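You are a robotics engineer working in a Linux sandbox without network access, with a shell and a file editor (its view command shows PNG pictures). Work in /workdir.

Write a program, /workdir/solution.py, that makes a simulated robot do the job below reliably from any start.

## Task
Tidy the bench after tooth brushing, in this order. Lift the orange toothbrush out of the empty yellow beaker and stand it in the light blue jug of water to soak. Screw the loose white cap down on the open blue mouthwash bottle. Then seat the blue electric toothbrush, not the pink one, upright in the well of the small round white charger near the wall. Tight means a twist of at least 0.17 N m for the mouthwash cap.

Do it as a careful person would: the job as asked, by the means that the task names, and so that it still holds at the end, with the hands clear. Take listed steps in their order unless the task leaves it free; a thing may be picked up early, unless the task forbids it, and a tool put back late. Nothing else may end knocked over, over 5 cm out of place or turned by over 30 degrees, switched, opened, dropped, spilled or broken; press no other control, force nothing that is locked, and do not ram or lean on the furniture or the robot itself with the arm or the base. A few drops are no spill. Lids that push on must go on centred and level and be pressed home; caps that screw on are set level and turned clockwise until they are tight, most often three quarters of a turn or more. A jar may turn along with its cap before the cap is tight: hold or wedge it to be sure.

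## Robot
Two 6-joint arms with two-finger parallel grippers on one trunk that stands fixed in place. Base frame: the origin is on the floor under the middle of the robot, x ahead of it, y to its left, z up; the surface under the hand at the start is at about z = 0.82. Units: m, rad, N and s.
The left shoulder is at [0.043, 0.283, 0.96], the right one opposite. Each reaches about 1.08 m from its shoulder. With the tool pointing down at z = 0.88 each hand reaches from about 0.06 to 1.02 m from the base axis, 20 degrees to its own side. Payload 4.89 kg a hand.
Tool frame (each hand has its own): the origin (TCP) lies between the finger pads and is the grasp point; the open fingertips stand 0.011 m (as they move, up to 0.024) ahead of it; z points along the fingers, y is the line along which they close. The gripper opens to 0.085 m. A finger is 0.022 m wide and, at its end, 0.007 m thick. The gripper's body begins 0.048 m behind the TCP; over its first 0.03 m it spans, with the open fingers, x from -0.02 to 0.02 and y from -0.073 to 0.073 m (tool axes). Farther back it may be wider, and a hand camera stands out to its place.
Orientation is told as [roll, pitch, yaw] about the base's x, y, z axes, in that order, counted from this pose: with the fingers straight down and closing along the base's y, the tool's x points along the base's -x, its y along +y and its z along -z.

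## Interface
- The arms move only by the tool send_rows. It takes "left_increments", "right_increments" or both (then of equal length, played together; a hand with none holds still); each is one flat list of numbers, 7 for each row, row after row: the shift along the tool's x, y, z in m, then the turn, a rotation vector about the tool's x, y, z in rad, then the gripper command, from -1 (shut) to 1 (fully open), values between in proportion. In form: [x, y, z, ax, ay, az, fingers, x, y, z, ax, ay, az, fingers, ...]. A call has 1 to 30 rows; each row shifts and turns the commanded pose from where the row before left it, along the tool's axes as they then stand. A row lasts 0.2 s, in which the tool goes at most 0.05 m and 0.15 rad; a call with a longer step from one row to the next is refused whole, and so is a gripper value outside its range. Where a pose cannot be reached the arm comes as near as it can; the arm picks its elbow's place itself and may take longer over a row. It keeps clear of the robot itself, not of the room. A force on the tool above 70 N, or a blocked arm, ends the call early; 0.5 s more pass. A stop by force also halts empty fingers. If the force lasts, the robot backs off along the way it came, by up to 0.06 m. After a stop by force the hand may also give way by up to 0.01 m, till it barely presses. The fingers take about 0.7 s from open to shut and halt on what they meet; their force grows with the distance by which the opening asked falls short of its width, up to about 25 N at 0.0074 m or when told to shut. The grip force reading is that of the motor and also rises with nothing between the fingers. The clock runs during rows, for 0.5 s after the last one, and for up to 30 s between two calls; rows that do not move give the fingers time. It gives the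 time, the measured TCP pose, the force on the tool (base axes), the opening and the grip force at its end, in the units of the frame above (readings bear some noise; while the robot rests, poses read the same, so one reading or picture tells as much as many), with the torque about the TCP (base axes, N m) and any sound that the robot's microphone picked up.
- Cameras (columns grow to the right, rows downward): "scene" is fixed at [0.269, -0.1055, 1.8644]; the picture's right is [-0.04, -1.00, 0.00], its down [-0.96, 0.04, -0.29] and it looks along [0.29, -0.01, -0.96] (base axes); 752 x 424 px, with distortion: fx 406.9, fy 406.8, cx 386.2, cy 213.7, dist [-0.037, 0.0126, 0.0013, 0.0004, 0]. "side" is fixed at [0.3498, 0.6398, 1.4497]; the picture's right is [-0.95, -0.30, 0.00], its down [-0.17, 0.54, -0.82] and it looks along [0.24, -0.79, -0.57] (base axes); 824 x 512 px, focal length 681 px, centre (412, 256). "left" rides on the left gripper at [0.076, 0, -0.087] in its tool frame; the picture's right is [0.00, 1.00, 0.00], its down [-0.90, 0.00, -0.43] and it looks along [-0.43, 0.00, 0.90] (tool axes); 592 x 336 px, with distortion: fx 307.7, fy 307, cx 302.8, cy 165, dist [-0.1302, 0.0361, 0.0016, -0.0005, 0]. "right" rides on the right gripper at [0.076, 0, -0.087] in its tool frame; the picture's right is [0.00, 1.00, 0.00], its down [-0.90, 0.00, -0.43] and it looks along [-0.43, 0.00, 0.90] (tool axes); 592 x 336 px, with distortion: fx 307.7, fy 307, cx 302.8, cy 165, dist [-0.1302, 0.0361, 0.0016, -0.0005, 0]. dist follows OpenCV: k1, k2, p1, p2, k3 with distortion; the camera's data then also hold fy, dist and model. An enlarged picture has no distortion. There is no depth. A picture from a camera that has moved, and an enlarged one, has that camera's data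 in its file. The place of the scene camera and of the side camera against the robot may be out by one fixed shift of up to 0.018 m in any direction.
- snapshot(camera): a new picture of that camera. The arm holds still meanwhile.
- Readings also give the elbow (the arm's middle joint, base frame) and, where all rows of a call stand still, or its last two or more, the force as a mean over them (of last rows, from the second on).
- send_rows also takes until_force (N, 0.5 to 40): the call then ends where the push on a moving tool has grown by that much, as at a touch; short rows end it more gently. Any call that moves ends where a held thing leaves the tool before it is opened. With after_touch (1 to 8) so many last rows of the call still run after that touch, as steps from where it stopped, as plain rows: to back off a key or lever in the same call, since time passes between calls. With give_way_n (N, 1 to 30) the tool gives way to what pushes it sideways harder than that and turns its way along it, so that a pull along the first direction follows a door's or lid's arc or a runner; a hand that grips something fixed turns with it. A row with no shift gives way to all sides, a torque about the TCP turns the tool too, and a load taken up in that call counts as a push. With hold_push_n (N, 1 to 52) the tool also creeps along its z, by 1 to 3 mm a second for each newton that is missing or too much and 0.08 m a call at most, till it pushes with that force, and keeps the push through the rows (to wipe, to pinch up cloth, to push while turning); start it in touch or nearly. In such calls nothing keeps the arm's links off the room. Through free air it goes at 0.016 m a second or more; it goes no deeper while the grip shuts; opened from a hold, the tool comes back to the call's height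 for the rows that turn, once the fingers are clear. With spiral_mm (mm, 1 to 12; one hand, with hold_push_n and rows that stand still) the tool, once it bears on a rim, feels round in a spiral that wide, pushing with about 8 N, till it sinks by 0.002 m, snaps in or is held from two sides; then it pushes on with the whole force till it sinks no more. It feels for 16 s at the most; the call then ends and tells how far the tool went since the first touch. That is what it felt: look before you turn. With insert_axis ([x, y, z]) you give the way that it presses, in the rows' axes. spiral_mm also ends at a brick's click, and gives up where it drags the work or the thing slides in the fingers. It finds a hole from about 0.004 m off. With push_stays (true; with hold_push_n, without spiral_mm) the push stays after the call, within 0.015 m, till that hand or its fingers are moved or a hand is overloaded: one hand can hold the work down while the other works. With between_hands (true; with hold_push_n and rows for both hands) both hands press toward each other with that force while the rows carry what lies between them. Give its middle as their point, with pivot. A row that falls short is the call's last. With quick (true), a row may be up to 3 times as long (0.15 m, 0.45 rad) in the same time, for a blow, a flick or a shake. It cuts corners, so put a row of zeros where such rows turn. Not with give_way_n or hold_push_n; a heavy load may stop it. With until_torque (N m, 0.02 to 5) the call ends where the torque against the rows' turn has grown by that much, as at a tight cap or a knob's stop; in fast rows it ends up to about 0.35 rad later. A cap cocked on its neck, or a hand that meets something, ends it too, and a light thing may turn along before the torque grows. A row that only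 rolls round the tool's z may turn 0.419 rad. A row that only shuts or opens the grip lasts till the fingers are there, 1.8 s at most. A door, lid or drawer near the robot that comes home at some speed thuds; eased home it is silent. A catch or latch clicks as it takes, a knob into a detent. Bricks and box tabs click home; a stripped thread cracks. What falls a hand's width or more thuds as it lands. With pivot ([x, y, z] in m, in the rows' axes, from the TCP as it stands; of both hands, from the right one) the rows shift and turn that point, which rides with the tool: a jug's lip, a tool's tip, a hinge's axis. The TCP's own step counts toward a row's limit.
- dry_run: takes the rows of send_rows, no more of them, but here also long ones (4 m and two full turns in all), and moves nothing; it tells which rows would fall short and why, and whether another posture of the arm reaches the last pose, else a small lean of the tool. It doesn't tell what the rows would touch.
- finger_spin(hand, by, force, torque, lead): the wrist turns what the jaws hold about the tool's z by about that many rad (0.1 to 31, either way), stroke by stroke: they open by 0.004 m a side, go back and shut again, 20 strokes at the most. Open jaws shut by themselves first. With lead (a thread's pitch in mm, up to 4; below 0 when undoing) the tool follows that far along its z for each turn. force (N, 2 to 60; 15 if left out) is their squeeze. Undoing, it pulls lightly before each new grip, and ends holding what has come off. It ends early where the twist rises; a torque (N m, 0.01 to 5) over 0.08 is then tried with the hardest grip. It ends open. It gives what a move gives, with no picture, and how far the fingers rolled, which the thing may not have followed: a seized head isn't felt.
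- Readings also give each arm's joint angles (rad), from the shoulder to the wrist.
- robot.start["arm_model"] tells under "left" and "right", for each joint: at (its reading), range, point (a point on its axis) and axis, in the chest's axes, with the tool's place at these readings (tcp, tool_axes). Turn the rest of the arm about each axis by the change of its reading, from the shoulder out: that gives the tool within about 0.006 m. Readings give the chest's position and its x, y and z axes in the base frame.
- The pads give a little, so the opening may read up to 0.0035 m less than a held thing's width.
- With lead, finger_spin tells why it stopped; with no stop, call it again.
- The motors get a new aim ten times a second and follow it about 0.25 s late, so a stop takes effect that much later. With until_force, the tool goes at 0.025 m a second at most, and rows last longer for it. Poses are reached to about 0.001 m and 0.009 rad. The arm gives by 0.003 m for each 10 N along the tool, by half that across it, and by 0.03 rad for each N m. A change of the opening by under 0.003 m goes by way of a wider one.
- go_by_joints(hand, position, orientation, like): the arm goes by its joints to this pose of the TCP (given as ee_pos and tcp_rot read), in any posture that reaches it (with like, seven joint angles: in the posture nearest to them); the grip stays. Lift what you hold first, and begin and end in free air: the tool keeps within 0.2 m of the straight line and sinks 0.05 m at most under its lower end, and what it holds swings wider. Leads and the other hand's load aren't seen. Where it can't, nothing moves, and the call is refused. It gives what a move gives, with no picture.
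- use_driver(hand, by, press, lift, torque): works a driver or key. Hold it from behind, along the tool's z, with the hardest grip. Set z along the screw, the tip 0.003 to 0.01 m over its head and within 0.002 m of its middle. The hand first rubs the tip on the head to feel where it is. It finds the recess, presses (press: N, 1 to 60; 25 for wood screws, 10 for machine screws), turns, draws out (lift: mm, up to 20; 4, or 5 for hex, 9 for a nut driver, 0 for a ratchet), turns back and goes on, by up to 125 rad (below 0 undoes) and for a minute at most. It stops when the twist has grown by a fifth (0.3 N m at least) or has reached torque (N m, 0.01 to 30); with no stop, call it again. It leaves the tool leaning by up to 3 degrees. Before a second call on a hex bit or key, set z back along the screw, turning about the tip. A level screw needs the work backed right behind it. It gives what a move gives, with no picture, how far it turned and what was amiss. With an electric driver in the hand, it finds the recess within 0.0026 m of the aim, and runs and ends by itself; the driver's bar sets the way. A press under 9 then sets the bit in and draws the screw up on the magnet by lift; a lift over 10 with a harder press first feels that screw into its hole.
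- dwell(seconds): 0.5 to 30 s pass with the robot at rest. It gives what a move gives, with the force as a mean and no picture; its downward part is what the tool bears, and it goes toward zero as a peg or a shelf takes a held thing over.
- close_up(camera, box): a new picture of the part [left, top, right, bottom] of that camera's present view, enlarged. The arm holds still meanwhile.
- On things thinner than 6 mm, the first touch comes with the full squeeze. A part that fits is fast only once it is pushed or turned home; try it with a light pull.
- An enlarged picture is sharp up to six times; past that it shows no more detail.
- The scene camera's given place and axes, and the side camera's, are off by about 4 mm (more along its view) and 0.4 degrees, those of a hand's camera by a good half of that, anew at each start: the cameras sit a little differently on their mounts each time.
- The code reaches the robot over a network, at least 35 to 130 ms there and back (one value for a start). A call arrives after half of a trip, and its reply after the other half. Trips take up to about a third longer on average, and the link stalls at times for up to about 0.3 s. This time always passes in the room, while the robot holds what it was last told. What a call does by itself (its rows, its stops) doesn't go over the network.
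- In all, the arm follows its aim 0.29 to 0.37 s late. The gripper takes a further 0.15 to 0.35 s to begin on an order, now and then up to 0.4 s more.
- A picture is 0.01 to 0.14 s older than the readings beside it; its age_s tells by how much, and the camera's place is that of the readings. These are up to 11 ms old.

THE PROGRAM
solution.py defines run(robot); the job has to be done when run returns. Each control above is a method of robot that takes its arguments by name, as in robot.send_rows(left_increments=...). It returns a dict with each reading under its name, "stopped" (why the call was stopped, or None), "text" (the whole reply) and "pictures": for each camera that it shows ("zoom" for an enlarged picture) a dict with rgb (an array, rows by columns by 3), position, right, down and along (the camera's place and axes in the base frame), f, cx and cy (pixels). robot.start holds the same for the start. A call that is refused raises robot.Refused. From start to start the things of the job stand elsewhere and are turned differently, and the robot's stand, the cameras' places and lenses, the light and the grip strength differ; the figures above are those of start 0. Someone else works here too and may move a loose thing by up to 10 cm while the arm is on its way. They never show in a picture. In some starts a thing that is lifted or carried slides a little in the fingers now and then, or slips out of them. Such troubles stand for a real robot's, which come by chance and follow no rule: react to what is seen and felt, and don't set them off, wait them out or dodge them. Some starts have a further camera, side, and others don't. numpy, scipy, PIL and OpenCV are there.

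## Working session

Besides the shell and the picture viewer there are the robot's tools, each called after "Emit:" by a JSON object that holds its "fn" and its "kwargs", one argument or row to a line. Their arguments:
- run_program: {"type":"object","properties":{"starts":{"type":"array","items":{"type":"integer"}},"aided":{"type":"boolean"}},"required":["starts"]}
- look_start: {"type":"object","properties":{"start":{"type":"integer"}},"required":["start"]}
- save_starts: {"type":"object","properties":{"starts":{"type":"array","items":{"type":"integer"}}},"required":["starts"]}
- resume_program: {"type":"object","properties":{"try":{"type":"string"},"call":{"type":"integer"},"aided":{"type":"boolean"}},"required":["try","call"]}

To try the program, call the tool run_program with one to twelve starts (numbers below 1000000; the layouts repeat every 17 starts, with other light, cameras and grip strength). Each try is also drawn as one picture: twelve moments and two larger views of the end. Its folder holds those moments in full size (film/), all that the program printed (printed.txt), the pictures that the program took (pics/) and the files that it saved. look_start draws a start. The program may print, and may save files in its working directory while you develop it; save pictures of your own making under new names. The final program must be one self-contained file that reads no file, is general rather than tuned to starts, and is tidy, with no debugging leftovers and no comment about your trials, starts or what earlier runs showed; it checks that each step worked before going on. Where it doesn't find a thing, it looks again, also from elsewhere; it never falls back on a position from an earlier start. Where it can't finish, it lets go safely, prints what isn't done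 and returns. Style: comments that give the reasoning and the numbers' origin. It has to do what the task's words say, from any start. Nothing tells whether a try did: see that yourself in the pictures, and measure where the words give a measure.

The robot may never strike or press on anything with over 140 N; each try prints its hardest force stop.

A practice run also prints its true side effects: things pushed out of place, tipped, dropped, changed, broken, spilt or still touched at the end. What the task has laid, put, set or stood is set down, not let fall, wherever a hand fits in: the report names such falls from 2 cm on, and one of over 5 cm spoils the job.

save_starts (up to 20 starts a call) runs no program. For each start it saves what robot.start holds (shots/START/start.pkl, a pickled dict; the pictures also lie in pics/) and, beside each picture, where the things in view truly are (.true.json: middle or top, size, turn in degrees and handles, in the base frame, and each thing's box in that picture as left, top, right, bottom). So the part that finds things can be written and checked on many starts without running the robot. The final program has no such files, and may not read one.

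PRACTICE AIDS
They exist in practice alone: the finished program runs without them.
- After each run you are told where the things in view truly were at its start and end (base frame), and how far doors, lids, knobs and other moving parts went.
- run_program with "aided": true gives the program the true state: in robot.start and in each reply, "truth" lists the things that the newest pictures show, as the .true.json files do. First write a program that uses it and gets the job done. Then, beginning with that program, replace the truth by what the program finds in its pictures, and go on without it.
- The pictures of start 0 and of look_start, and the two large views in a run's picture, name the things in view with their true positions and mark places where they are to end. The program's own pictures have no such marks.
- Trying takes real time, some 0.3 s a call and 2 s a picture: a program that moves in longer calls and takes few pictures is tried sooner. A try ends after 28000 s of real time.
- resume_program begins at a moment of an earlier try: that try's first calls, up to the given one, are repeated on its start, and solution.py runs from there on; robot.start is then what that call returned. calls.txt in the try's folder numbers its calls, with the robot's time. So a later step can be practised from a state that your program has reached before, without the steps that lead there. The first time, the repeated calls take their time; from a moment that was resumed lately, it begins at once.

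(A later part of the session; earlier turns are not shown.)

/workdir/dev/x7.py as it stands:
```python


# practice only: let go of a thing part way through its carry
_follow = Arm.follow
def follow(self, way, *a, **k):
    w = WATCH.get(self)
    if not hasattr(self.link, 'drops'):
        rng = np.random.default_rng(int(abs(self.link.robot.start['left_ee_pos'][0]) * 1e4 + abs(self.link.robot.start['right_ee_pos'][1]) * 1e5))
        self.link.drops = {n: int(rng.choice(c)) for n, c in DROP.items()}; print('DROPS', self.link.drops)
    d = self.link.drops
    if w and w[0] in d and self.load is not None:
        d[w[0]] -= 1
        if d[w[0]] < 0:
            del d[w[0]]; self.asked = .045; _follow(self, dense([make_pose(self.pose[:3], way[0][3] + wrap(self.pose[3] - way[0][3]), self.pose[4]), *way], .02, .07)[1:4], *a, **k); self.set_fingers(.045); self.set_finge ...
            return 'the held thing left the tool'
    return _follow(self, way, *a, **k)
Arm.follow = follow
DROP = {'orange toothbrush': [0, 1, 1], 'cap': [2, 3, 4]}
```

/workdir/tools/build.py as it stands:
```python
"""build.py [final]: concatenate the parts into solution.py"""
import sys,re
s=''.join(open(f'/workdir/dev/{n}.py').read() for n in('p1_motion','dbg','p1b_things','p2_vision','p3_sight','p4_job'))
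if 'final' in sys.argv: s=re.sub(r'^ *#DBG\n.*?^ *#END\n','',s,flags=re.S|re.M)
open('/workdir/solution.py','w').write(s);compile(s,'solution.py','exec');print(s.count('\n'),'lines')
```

```bash
cd /workdir; cat dev/p2_vision.py
```

```text
# ---------------------------------------------------------------------------
# Pictures. Only the hand cameras are used: they go where the view is clear,
# and the robot can measure their mounting error itself.
# ---------------------------------------------------------------------------
def blur(image, sigma):
    return cv2.GaussianBlur(image, (0, 0), sigma)


class View:
    """One picture without its distortion, and where it was taken from."""

    def __init__(self, picture, arm, robot_balls):
        self.arm = arm
        self.stated = (np.array(picture['position'], float),
                       np.column_stack([picture['right'], picture['down'], picture['along']]))
        # The stated centre counts from the picture's corner, OpenCV's from the first pixel's middle.
        self.lens = np.array([[picture['f'], 0, picture['cx'] - 0.5],
                              [0, picture.get('fy', picture['f']), picture['cy'] - 0.5], [0, 0, 1]])
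        self.rgb = np.asarray(picture['rgb'], np.float32)[..., :3]
        if picture.get('dist') is not None:
            self.rgb = cv2.undistort(self.rgb, self.lens, np.array(picture['dist'], float))
        self.grey = np.log(self.rgb.mean(2) + 8)         # in logs, edges look alike in any light
        self.clear = np.ones_like(self.grey)             # 0 where the robot hides the room
        self.clear[:2], self.clear[-2:], self.clear[:, :2], self.clear[:, -2:] = 0, 0, 0, 0
        for ball, depth in zip(robot_balls, self.local(robot_balls[:, :3])[:, 2]):
            if depth > ball[3] + 0.01:
                centre = self.pixels(ball[:3]).clip(-9999, 9999).astype(int)
                cv2.circle(self.clear, tuple(centre.tolist()), int(self.lens[0, 0] * (ball[3] + 0.003) / depth), 0, -1)

    def shows(self, colour):
        """How well each pixel matches a colour, from 0 to 1, once the bench is made grey."""
        hue, saturation, _ = cv2.split(cv2.cvtColor(blur(self.rgb, 0.7) / self.arm.tint, cv2.COLOR_RGB2HSV))
        if colour is None:
            return ((0.22 - saturation) / 0.1).clip(0, 1)
        off = np.abs((hue - colour.hue + 180) % 360 - 180)
        return ((colour.spread - off) / 4 + 0.5).clip(0, 1) * ((saturation - colour.vivid) / 0.12 + 0.5).clip(0, 1)

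    def frame(self, mount=None):
        (position, axes), mount = self.stated, self.arm.mount if mount is None else mount
        return position + axes @ mount[:3], axes @ Rotation.from_rotvec(mount[3:]).as_matrix()

    @property
    def position(self):
        return self.frame()[0]

    def local(self, points):
        position, axes = self.frame()
        return (np.asarray(points) - position) @ axes

    def pixels(self, points):
        seen = self.local(points) @ self.lens.T
        return seen[..., :2] / np.maximum(seen[..., 2:], 1e-6)

    def rays(self, pixels, mount=None):
        pixels = np.asarray(pixels, float)
        flat = np.concatenate([pixels, np.ones_like(pixels[..., :1])], -1)
        return flat @ np.linalg.inv(self.lens).T @ self.frame(mount)[1].T

    def at_height(self, pixels, height, mount=None):
        position, rays = self.frame(mount)[0], self.rays(pixels, mount)
        return position + rays * ((height - position[2]) / rays[..., 2])[..., None]

    def on(self, grid, image):
        """The image as it lies on a plane in the room."""
        position, axes = self.frame()
        warp = self.lens @ axes.T @ np.column_stack([grid.across, grid.down, grid.corner - position])
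        return cv2.warpPerspective(image, warp, grid.size, flags=cv2.INTER_LINEAR | cv2.WARP_INVERSE_MAP)


class Grid:
    """A raster of square cells on a plane; by default level, columns along x and rows along y."""

    def __init__(self, middle, extent, cell, across=(1, 0, 0), down=(0, 1, 0)):
        self.cell, self.across, self.down = cell, cell * np.array(across, float), cell * np.array(down, float)
        self.size = tuple(2 * int(round(e / cell)) + 1 for e in np.broadcast_to(extent, 2))
        self.corner = np.asarray(middle, float) - self.size[0] // 2 * self.across - self.size[1] // 2 * self.down

    def point(self, row, column):
        return self.corner + np.multiply.outer(row, self.down) + np.multiply.outer(column, self.across)


def peak(score):
    """Row and column of the highest score, to a fraction of a cell, and that score."""
    index = np.array(np.unravel_index(np.argmax(score), score.shape))
    best, fine = float(score[tuple(index)]), index.astype(float)
    for axis, step in enumerate(np.eye(2, dtype=int)):
        if 0 < index[axis] < score.shape[axis] - 1:
            before, after = score[tuple(index - step)], score[tuple(index + step)]
            fine[axis] += (after - before) / (2 * (2 * best - before - after) + 1e-12)
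    return (*fine, best)


def calibrate(views):
    """The camera's shift and turn off its stated place, from the bench's marbling.

    The stated place is some 2 mm and 0.25 degrees off. Views with the hand turned
    different ways then disagree on where a patch of bench lies; the true mount is
    the one that makes them agree.
    """
    grid, half, slack = Grid([0.5, np.mean([v.position[1] for v in views]), BENCH], (0.25, 0.45), 0.001), 20, 10
    plans = []
    for view in views:
        grey, clear = view.on(grid, view.grey), view.on(grid, view.clear)
        marbling = blur(grey, 1.2) - blur(grey, 7)
        # Marbling is faint. Strong contrast belongs to things, which stand off the plane.
        spoilt = ((np.abs(marbling) > 0.12) | (clear < 1)).astype(np.uint8)
        plans.append((marbling, cv2.dilate(spoilt, np.ones((2 * half + 5,) * 2, np.uint8))))
    matches, edge = [], half + slack
    for (a, (first, spoilt_a)), (b, (second, spoilt_b)) in itertools.combinations(zip(views, plans), 2):
        spots = []
        for r, c in itertools.product(range(edge, grid.size[1] - edge, 30), range(edge, grid.size[0] - edge, 30)):
            if not (spoilt_a[r, c] or spoilt_b[r, c]):
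                row, column, score = peak(cv2.matchTemplate(second[r - edge:r + edge, c - edge:c + edge],
                                                            first[r - half:r + half, c - half:c + half],
                                                            cv2.TM_CCOEFF_NORMED))
                if score > 0.6:
                    spots.append([grid.point(r, c), grid.point(r + row - slack, c + column - slack)])
        if spots:
            matches.append((a, a.pixels(np.array(spots)[:, 0]), b, b.pixels(np.array(spots)[:, 1])))
    spread = np.array([0.0025] * 3 + [deg(0.25)] * 3)

    def misfit(unknown):
        gaps = [a.at_height(in_a, BENCH, unknown * spread) - b.at_height(in_b, BENCH, unknown * spread)
                for a, in_a, b, in_b in matches]
        return np.concatenate([*(gap[:, :2].ravel() / 0.002 for gap in gaps), unknown])
    fit = least_squares(misfit, np.zeros(6), loss='soft_l1', f_scale=0.5)
    #DBG
    print('   calibrate', sum(len(m[1]) for m in matches), (fit.x * spread * 1000).round(1), np.median(np.abs(fit.fun)).round(2))
    #END
    return fit.x * spread


def stereo(a, b):
    """Heights of what view a shows, from a view b taken level beside it.

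    Laid flat on the bench, the two pictures differ only where something stands
    off it: by base * h / (H - h) along the line between the cameras, H being their
    height. Returns the grid and a height for each cell, NaN where there is no match.
    """
    base, above, cell = apart(a.position, b.position), a.position[2] - BENCH, 0.0018
    along = heading(bearing(b.position - a.position))
    # Search from the floor up to 0.31 m above the bench.
    least, most = (int(base * h / (above - h) / cell) for h in (-BENCH - 0.1, 0.31))
    grid = Grid(a.at_height(a.lens[:2, 2], BENCH) - along * most * cell / 2, (0.55 + most * cell / 2, 0.45), cell,
                along, np.cross(UP, along))
    plans, clear = [], [view.on(grid, view.clear) >= 1 for view in (a, b)]
    for seed, view in enumerate((a, b)):
        logs = np.log(view.rgb + 8)
        plan = view.on(grid, logs - np.median(logs[view.clear > 0], 0)) * 90 + 170
        noise = np.random.default_rng(seed).integers(0, 255, plan.shape)    # hidden parts must match nothing
        plans.append(np.where(clear[seed][..., None], plan, noise).clip(0, 255).astype(np.uint8))
    matcher = cv2.StereoSGBM_create(least, (most - least) // 16 * 16 + 16, 5, P1=150, P2=1200, disp12MaxDiff=1,
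                                    preFilterCap=31, uniquenessRatio=15, speckleWindowSize=40, speckleRange=2)
    shift = matcher.compute(*plans) / 16
    rows, columns = np.indices(shift.shape)
    sound = (shift >= least) & clear[0] & clear[1][rows, (columns - shift).astype(int).clip(0, grid.size[0] - 1)]
    return grid, np.where(sound, BENCH + above * shift * cell / (base + shift * cell), np.nan).astype(np.float32)


def surface_points(row):
    """Points on whatever stands on the bench, from a row of views.

    One pair alone makes stray points. A point is kept where two pairs or more
    agree on it, and more agree than see through it to something lower.
    """
    pairs = [(a.position, *stereo(a, b)) for a, b in [*zip(row, row[1:]), *zip(row[1:], row)]]
    points = []
    for eye, grid, heights in pairs:
        rows, columns = np.nonzero(heights > BENCH + 0.012)
        points.append(eye + (grid.point(rows, columns) - eye) * ((eye[2] - heights[rows, columns]) / (eye[2] - BENCH))[:, None])
    points = np.vstack(points)
    points = points[np.unique((points / 0.003).astype(int) @ [1, 2000, 4000000], return_index=True)[1]]
    agree, doubt = np.zeros((2, len(points)))
    for eye, grid, heights in pairs:
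        flat = eye + (points - eye) * ((eye[2] - BENCH) / (eye[2] - points[:, 2:]))
        cells = [(flat - grid.corner) @ step / grid.cell ** 2 for step in (grid.down, grid.across)]
        highest = cv2.dilate(np.nan_to_num(heights, nan=-1), np.ones((3, 3), np.uint8))
        here, near = (ndimage.map_coordinates(image, cells, order=0, cval=np.nan) for image in (heights, highest))
        agree += np.fmin(np.abs(here - points[:, 2]), np.abs(near - points[:, 2])) < 0.007
        doubt += np.isfinite(here) & (near < points[:, 2] - 0.012)
    return np.vstack(clusters(points[(agree >= 3) & (agree > doubt)], 0.006, 30))


def bench_tint(views):
    """The bench's colour in this camera and light. It fills the brighter part of a survey picture."""
    pixels = np.vstack([view.rgb[view.clear > 0][::7] for view in views])
    return np.median(pixels[pixels.sum(1) > np.percentile(pixels.sum(1), 60)], 0)


def overlay(views, grid, images):
    """The mean of the images as laid on a plane: what is on that plane comes out sharp.

    Where only one of many views sees a cell, the mean there is toned down.
    """
    seen = sum(view.on(grid, view.clear) for view in views)
    total = sum(view.on(grid, image * view.clear) for view, image in zip(views, images))
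    return total / np.maximum(seen, min(len(views), 3))


def share_of(views, colour, spot):
    """How much of what lies within 0.01 m of the spot has the colour."""
    return overlay(views, Grid(spot, 0.01, 0.002), [view.shows(colour) for view in views]).mean()


def bare_places(views):
    """Places 0.03 m apart, within easy reach, with nothing but bench for 0.035 m around; the map misses flat things."""
    grid, likeness = Grid([0.56, 0, BENCH], (0.21, 0.51), 0.005), []
    for view in views:
        # The arms' shadows darken the bench by up to a third, but leave its hue.
        logs = np.log((blur(view.rgb, 1.5) + 1) / view.arm.tint)
        likeness.append(np.float32((np.abs(logs.mean(2)) < 0.5) & (np.ptp(logs, axis=2) < 0.15)))
    bare = ndimage.minimum_filter(overlay(views, grid, likeness), 15, mode='constant') > 0.7
    return grid.point(*6 * np.argwhere(bare[::6, ::6]).T)


def face(view, disc):
    """An image in which the disc is lighter than what surrounds it."""
    return view.shows(disc.colour) if disc.shade == 'colour' else view.grey * (1 if disc.shade == 'light' else -1)


def find_discs(views, disc, middle, extent):
    """The places within `extent` of `middle` where the disc fits, the best first.

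    The score is the share of its outline along which the picture's slope points to
    the centre, so it does not depend on the light; the colour inside weighs it.
    """
    cells = 8                                           # to the radius
    grid = Grid([*middle[:2], disc.height], np.add(extent, disc.radius), disc.radius / cells)
    colours, slopes, seen = [view.shows(disc.colour) for view in views], 0, 0
    for view, colour in zip(views, colours):
        pixel = np.linalg.norm(view.position - [*middle[:2], disc.height]) / view.lens[0, 0]
        image = blur(face(view, disc), max(0.4, grid.cell / pixel / 3))
        slope = np.array(np.gradient(blur(view.on(grid, image), 0.8)))
        # Where a white thing should be, anything coloured is just in the way.
        weight = cv2.erode(view.on(grid, view.clear * (1 if disc.colour else colour)), np.ones((3, 3), np.uint8))
        slopes, seen = slopes + weight * slope / np.sqrt(np.sum(slope ** 2, 0) + 0.015 ** 2), seen + weight
    slopes /= np.maximum(seen, min(len(views), 3))
    offsets = np.mgrid[-cells - 2:cells + 3, -cells - 2:cells + 3].astype(np.float32)
    radii = np.hypot(*offsets) + 1e-6
    ring = np.exp(-(radii - cells) ** 2)
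    score = -sum(cv2.filter2D(slope, -1, ring * offset / radii / ring.sum(), borderType=cv2.BORDER_CONSTANT)
                 for slope, offset in zip(slopes, offsets))
    score *= (2 * blur(overlay(views, grid, colours), cells / 2)).clip(0, 1)
    spots = []
    while len(spots) < 12 and score.max() > 0.3:
        row, column, best = peak(score)
        spots.append(grid.point(row, column))
        cv2.circle(score, (int(column), int(row)), 2 * cells, 0, -1)
        #DBG
        SCORES[tuple(spots[-1])] = round(best, 2)
        #END
    return spots


def edges(view, image, starts, ends):
    """Where the image falls most steeply on each line from start to end; hidden lines are left out."""
    shares = np.linspace(0, 1, 61)
    pixels = view.pixels(starts[:, None] + (ends - starts)[:, None] * shares[:, None])
    profile, clear = (ndimage.map_coordinates(i, pixels[..., ::-1].transpose(2, 0, 1), order=1) for i in (image, view.clear))
    fall = -ndimage.gaussian_filter1d(profile, 2, axis=1, order=1, mode='nearest')
    # The middle of the steepest stretch is steadier than its one steepest step.
    nearby = np.abs(np.arange(len(shares)) - fall.argmax(1)[:, None]) <= 6
    weight = (fall - 0.6 * fall.max(1, keepdims=True)).clip(0) * nearby + 1e-12
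    share = weight @ shares / weight.sum(1)
    return (starts + (ends - starts) * share[:, None])[(clear.min(1) > 0.99) & (fall.max(1) > 0.002)]


def fit_disc(view, disc, spot):
    """The disc's centre from its edge in an enlarged picture; None unless that edge is a true circle."""
    spokes = turn(UP, np.linspace(0, 2 * np.pi, 90, endpoint=False)) @ [disc.radius, 0, 0]
    rim = edges(view, blur(face(view, disc), 1), spot + 0.8 * spokes, spot + 1.2 * spokes)[:, :2]
    if len(rim) < 33:
        return None
    fit = least_squares(lambda c: (np.linalg.norm(rim - c[:2], axis=1) - c[2]) / disc.radius,
                        [*spot[:2], disc.radius], loss='cauchy', f_scale=0.015)
    #DBG
    print('     fit', disc.name, fit.x, 'on', np.sum(np.abs(fit.fun) < 0.025), 'of', len(rim))
    #END
    if np.sum(np.abs(fit.fun) < 0.025) < 33 or abs(fit.x[2] / disc.radius - 1) > 0.12:
        return None
    return np.array([*fit.x[:2], spot[2]])


def find_cap(views, points):
    """The top of the cap whichever way up it lies, if there is a lump that is low, small and white."""
    high = points[:, 2] > BENCH + 0.04
    low = points[~high]
    # The cap gives some 1300 points, and they spread 0.007 m beyond its edge.
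    for lump in clusters(low[KDTree(points[high, :2]).query(low[:, :2])[0] > 0.008], 0.006, 850):
        middle, top = np.median(lump, 0), np.percentile(lump[:, 2], 90)
        if np.percentile(np.hypot(*(lump - middle)[:, :2].T), 90) < CAP.radius + 0.011 and share_of(views, None, middle) > 0.9:
            return [np.array([*middle[:2], min(CAP.height, ON_SIDE, key=lambda height: abs(height + 0.003 - top))])]
    return []


def rib_heading(view, spot):
    """The way that the ribs run on a cap that lies on its side, or None if none show."""
    plan = blur(view.on(Grid(spot, 0.007, 0.0002), view.grey), 1)
    down, across = np.gradient(plan)
    # Squared as complex numbers, the slopes on both flanks of a rib add up.
    squares = (across + 1j * down) ** 2
    #DBG
    print('     ribs', np.degrees(np.angle(-squares.sum()) / 2).round(1), abs(squares.sum()) / np.abs(squares).sum())
    #END
    return np.angle(-squares.sum()) / 2 if abs(squares.sum()) > 0.6 * np.abs(squares).sum() else None


def crossing(views, points):
    """Where the lines of sight to the points meet, and by how much they miss it."""
    aside = [np.eye(3) - np.outer(*[unit(point - view.position)] * 2) for view, point in zip(views, points)]
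    spot = np.linalg.solve(sum(aside), sum(a @ point for a, point in zip(aside, points)))
    return spot, max(np.linalg.norm(a @ (spot - point)) for a, point in zip(aside, points))


class Line(NamedTuple):
    """Where a brush is: its foot, and the direction from its top to its foot."""
    foot: np.ndarray
    axis: np.ndarray

    def at(self, along):
        return self.foot - np.multiply.outer(along, self.axis)

    def balls(self, rod):
        return beads(*self.at([rod.radius, rod.length - rod.radius]), rod.radius, 0.012)

    def seen_from(self, pose):
        """The same line in the frame of a tool at that pose."""
        return Line((self.foot - pose[:3]) @ tool_axes(pose), self.axis @ tool_axes(pose))

    def placed(self, pose):
        """The way back: from the tool's frame to the base's."""
        return Line(pose[:3] + tool_axes(pose) @ self.foot, tool_axes(pose) @ self.axis)


def find_rod(views, rod, middle, extent, cell, shun=()):
    """Roughly where the brush is, either way round, or None; it is not sought within the posts to `shun`.

    The cells that have its colour in nearly all views make up its body.
    """
    images = [np.dstack([view.shows(rod.colour) * view.clear, view.clear]) for view in views]
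    points = []
    for height in np.arange(BENCH, BENCH + 0.21, cell):
        grid = Grid([*middle[:2], height], extent, cell)
        coloured, seen = cv2.split(sum(view.on(grid, image) for view, image in zip(views, images)))
        points.append(grid.point(*np.nonzero(coloured > 0.72 * np.maximum(seen, 3))))
    points = np.vstack(points)
    if len(points) and shun:
        points = points[gap_to_posts(dots(points), shun) > 0.01]
    # A white patch or key parts the colour; cells of 0.012 m bridge such gaps.
    for own in clusters(points, 0.012, 30)[:5]:
        centre = own.mean(0)
        axes = np.linalg.svd(own - centre, full_matrices=False)[2]
        along, aside = (own - centre) @ axes[0], (own - centre) @ axes[2]
        ends = np.percentile(along, [0.2, 99.8])
        #DBG
        print('   rod',rod.name,len(own),(centre+np.outer(ends,axes[0])).round(4).tolist(),'len',np.ptp(ends).round(3),'std',((own-centre)@axes.T).std(0).round(4),'skew',ends.sum().round(3))
        #END
        if 0.035 < np.ptp(ends) < 0.26 and aside.std() < 0.6 * rod.radius + 0.002:
            return Line(centre + (np.mean(ends) + np.mean(rod.coloured)) * axes[0], axes[0])
    return None


def mid_plane(view, colour, radius, a, b, reach):
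    """The normal of the plane from the camera through the middle of a coloured rod, or None.

    The rod is sought within `reach` of the line from a to b. Both its edges are
    blurred alike, so its middle is truer than either.
    """
    cell, across = 0.0005, unit(np.cross(b - a, a - view.position))
    grid = Grid((a + b) / 2, (reach + 3 * radius, np.linalg.norm(b - a) / 2), cell, across, unit(b - a))
    shares, sigma = np.linspace(0, 1, 40), 0.8 * radius / cell
    rows = np.round(shares * (grid.size[1] - 1)).astype(int)
    clear = ndimage.minimum_filter1d(view.on(grid, view.clear)[rows], int(2.8 * radius / cell), axis=1)
    # Closing along the rod mends the notch that a white key or patch cuts into its colour.
    plan = ndimage.grey_closing(view.on(grid, view.shows(colour.paled)), (int(0.025 / cell), 1))[rows]
    # 1 on the middle of a band as wide as the rod, 0 on a wide patch of the colour.
    ridge = -ndimage.gaussian_filter1d(plan, sigma, order=2) * sigma ** 2 / 0.46
    columns = grid.size[0] // 2 + np.arange(-int(reach / cell), int(reach / cell) + 1)
    lines = columns[:, None, None] * (1 - shares) + columns[:, None] * shares
    total = ndimage.map_coordinates(ridge.clip(0) * clear, np.broadcast_arrays(np.arange(len(rows)), lines), order=1).sum(-1)
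    best = np.unravel_index(np.argmax(total), total.shape)
    #DBG
    print('     mid_plane', np.round([(best[0] - len(columns) // 2) * .5, (best[1] - len(columns) // 2) * .5, total.max() / 40, clear[:, grid.size[0] // 2].mean()], 2))
    #END
    if total.max() < 0.15 * len(rows) or min(best) == 0 or max(best) == len(columns) - 1:
        return None
    # That ridge is broad; the colour's centroid in each row is sharper.
    own = plan * (np.abs(np.arange(grid.size[0]) - lines[best][:, None]) < 1.4 * radius / cell)
    middles = own @ np.arange(grid.size[0]) / (own.sum(1) + 1e-9)
    sound = (own.sum(1) > 0.5 * radius / cell) * clear[np.arange(len(rows)), lines[best].astype(int)]
    ends = least_squares(lambda e: sound * (e[0] * (1 - shares) + e[1] * shares - middles), columns[list(best)], loss='cauchy').x
    return unit(np.cross(*(grid.point(rows[[0, -1]], ends) - view.position)))


def slide_rod(views, rod, line, widest=1.0):
    """The line slid along itself till the width of the colour beside it matches the brush's; and how well.

    With a small `widest` only the colour's ends count, which look the same from all sides.
    """
    cell, gain = 0.001, 0
    stations, middle = np.arange(-0.02, rod.length + 0.02, cell), line.at(rod.length / 2)
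    widths = np.interp(stations, *zip(*rod.widths), left=0, right=0)
    for view in views:
        # Seen aslant, each cross-section is an ellipse that spills over the stations beside it.
        sights = line.at(stations) - view.position
        slant = np.abs(sights @ line.axis) / np.linalg.norm(np.cross(sights, line.axis), axis=1) + 1e-6
        model = np.sqrt((widths ** 2 - (2 * (stations[:, None] - stations) / slant) ** 2).clip(0, widest ** 2)).max(1)
        across = np.cross(line.axis, unit(middle - view.position))
        grid = Grid(middle, (rod.length / 2 + 0.1, 1.6 * rod.radius), cell, -line.axis, unit(across))
        width = (cell * np.sum(view.on(grid, view.shows(rod.colour.paled)) > 0.5, 0)).clip(max=model.max())
        weight = view.on(grid, view.clear).min(0) * (across @ across)    # a view square on tells most
        gain = gain + 2 * np.correlate(weight * width, model) - np.correlate(weight, model ** 2)
    return line._replace(foot=line.at(cell * (np.argmax(gain) - len(gain) // 2))), gain.max()


def fit_rod(views, rod, line, reach):
    """Where the planes through the brush from several cameras meet; None if they do not."""
    ends, eyes = line.at(rod.coloured), np.array([view.position for view in views])
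    normals = [mid_plane(view, rod.colour, rod.radius, *ends, reach) for view in views]
    if any(normal is None for normal in normals):
        return None
    normals, aside = np.array(normals), np.linalg.svd(line.axis[None])[2][1:]
    misses = np.sum(normals * eyes, 1)[:, None] - normals @ ends.T
    shifts, _, rank, _ = np.linalg.lstsq(normals @ aside.T, misses, rcond=0.2)
    ends, miss = ends + shifts.T @ aside, np.abs(normals @ aside.T @ shifts - misses).max()
    #DBG
    print('     fit_rod rank', rank, 'of', len(normals), 'miss', round(miss * 1000, 1))
    #END
    if rank < 2 or miss > 0.002:
        return None
    axis = unit(ends[0] - ends[1])
    return Line(ends[0] + rod.coloured[0] * axis, axis)


def locate_rod(views, rod, middle, shun):
    """Where the brush is, from three views of the place; None if they do not agree."""
    line = find_rod(views, rod, middle, 0.16, 0.003, shun)
    line = line and fit_rod(views, rod, line, 0.025)
    if line is None:
        return None
    ways = [line, Line(line.at(sum(rod.coloured)), -line.axis)]
    # A brush that stands up at all stands on its foot; one that lies may point either way.
    line, _ = max((slide_rod(views, rod, way) for way in ways if way.axis[2] < 0.7), key=lambda fit: fit[1])
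    return fit_rod(views, rod, line, 0.008)
```

```bash
cd /workdir; sed -i "s/^DROP = .*/DROP = {'orange toothbrush': [0, 1, 1], 'electric toothbrush': [1, 2, 3, 4]}/" dev/x7.py; python3 tools/build.py && cat dev/x7.py >> solution.py
```

```text
1996 lines
```

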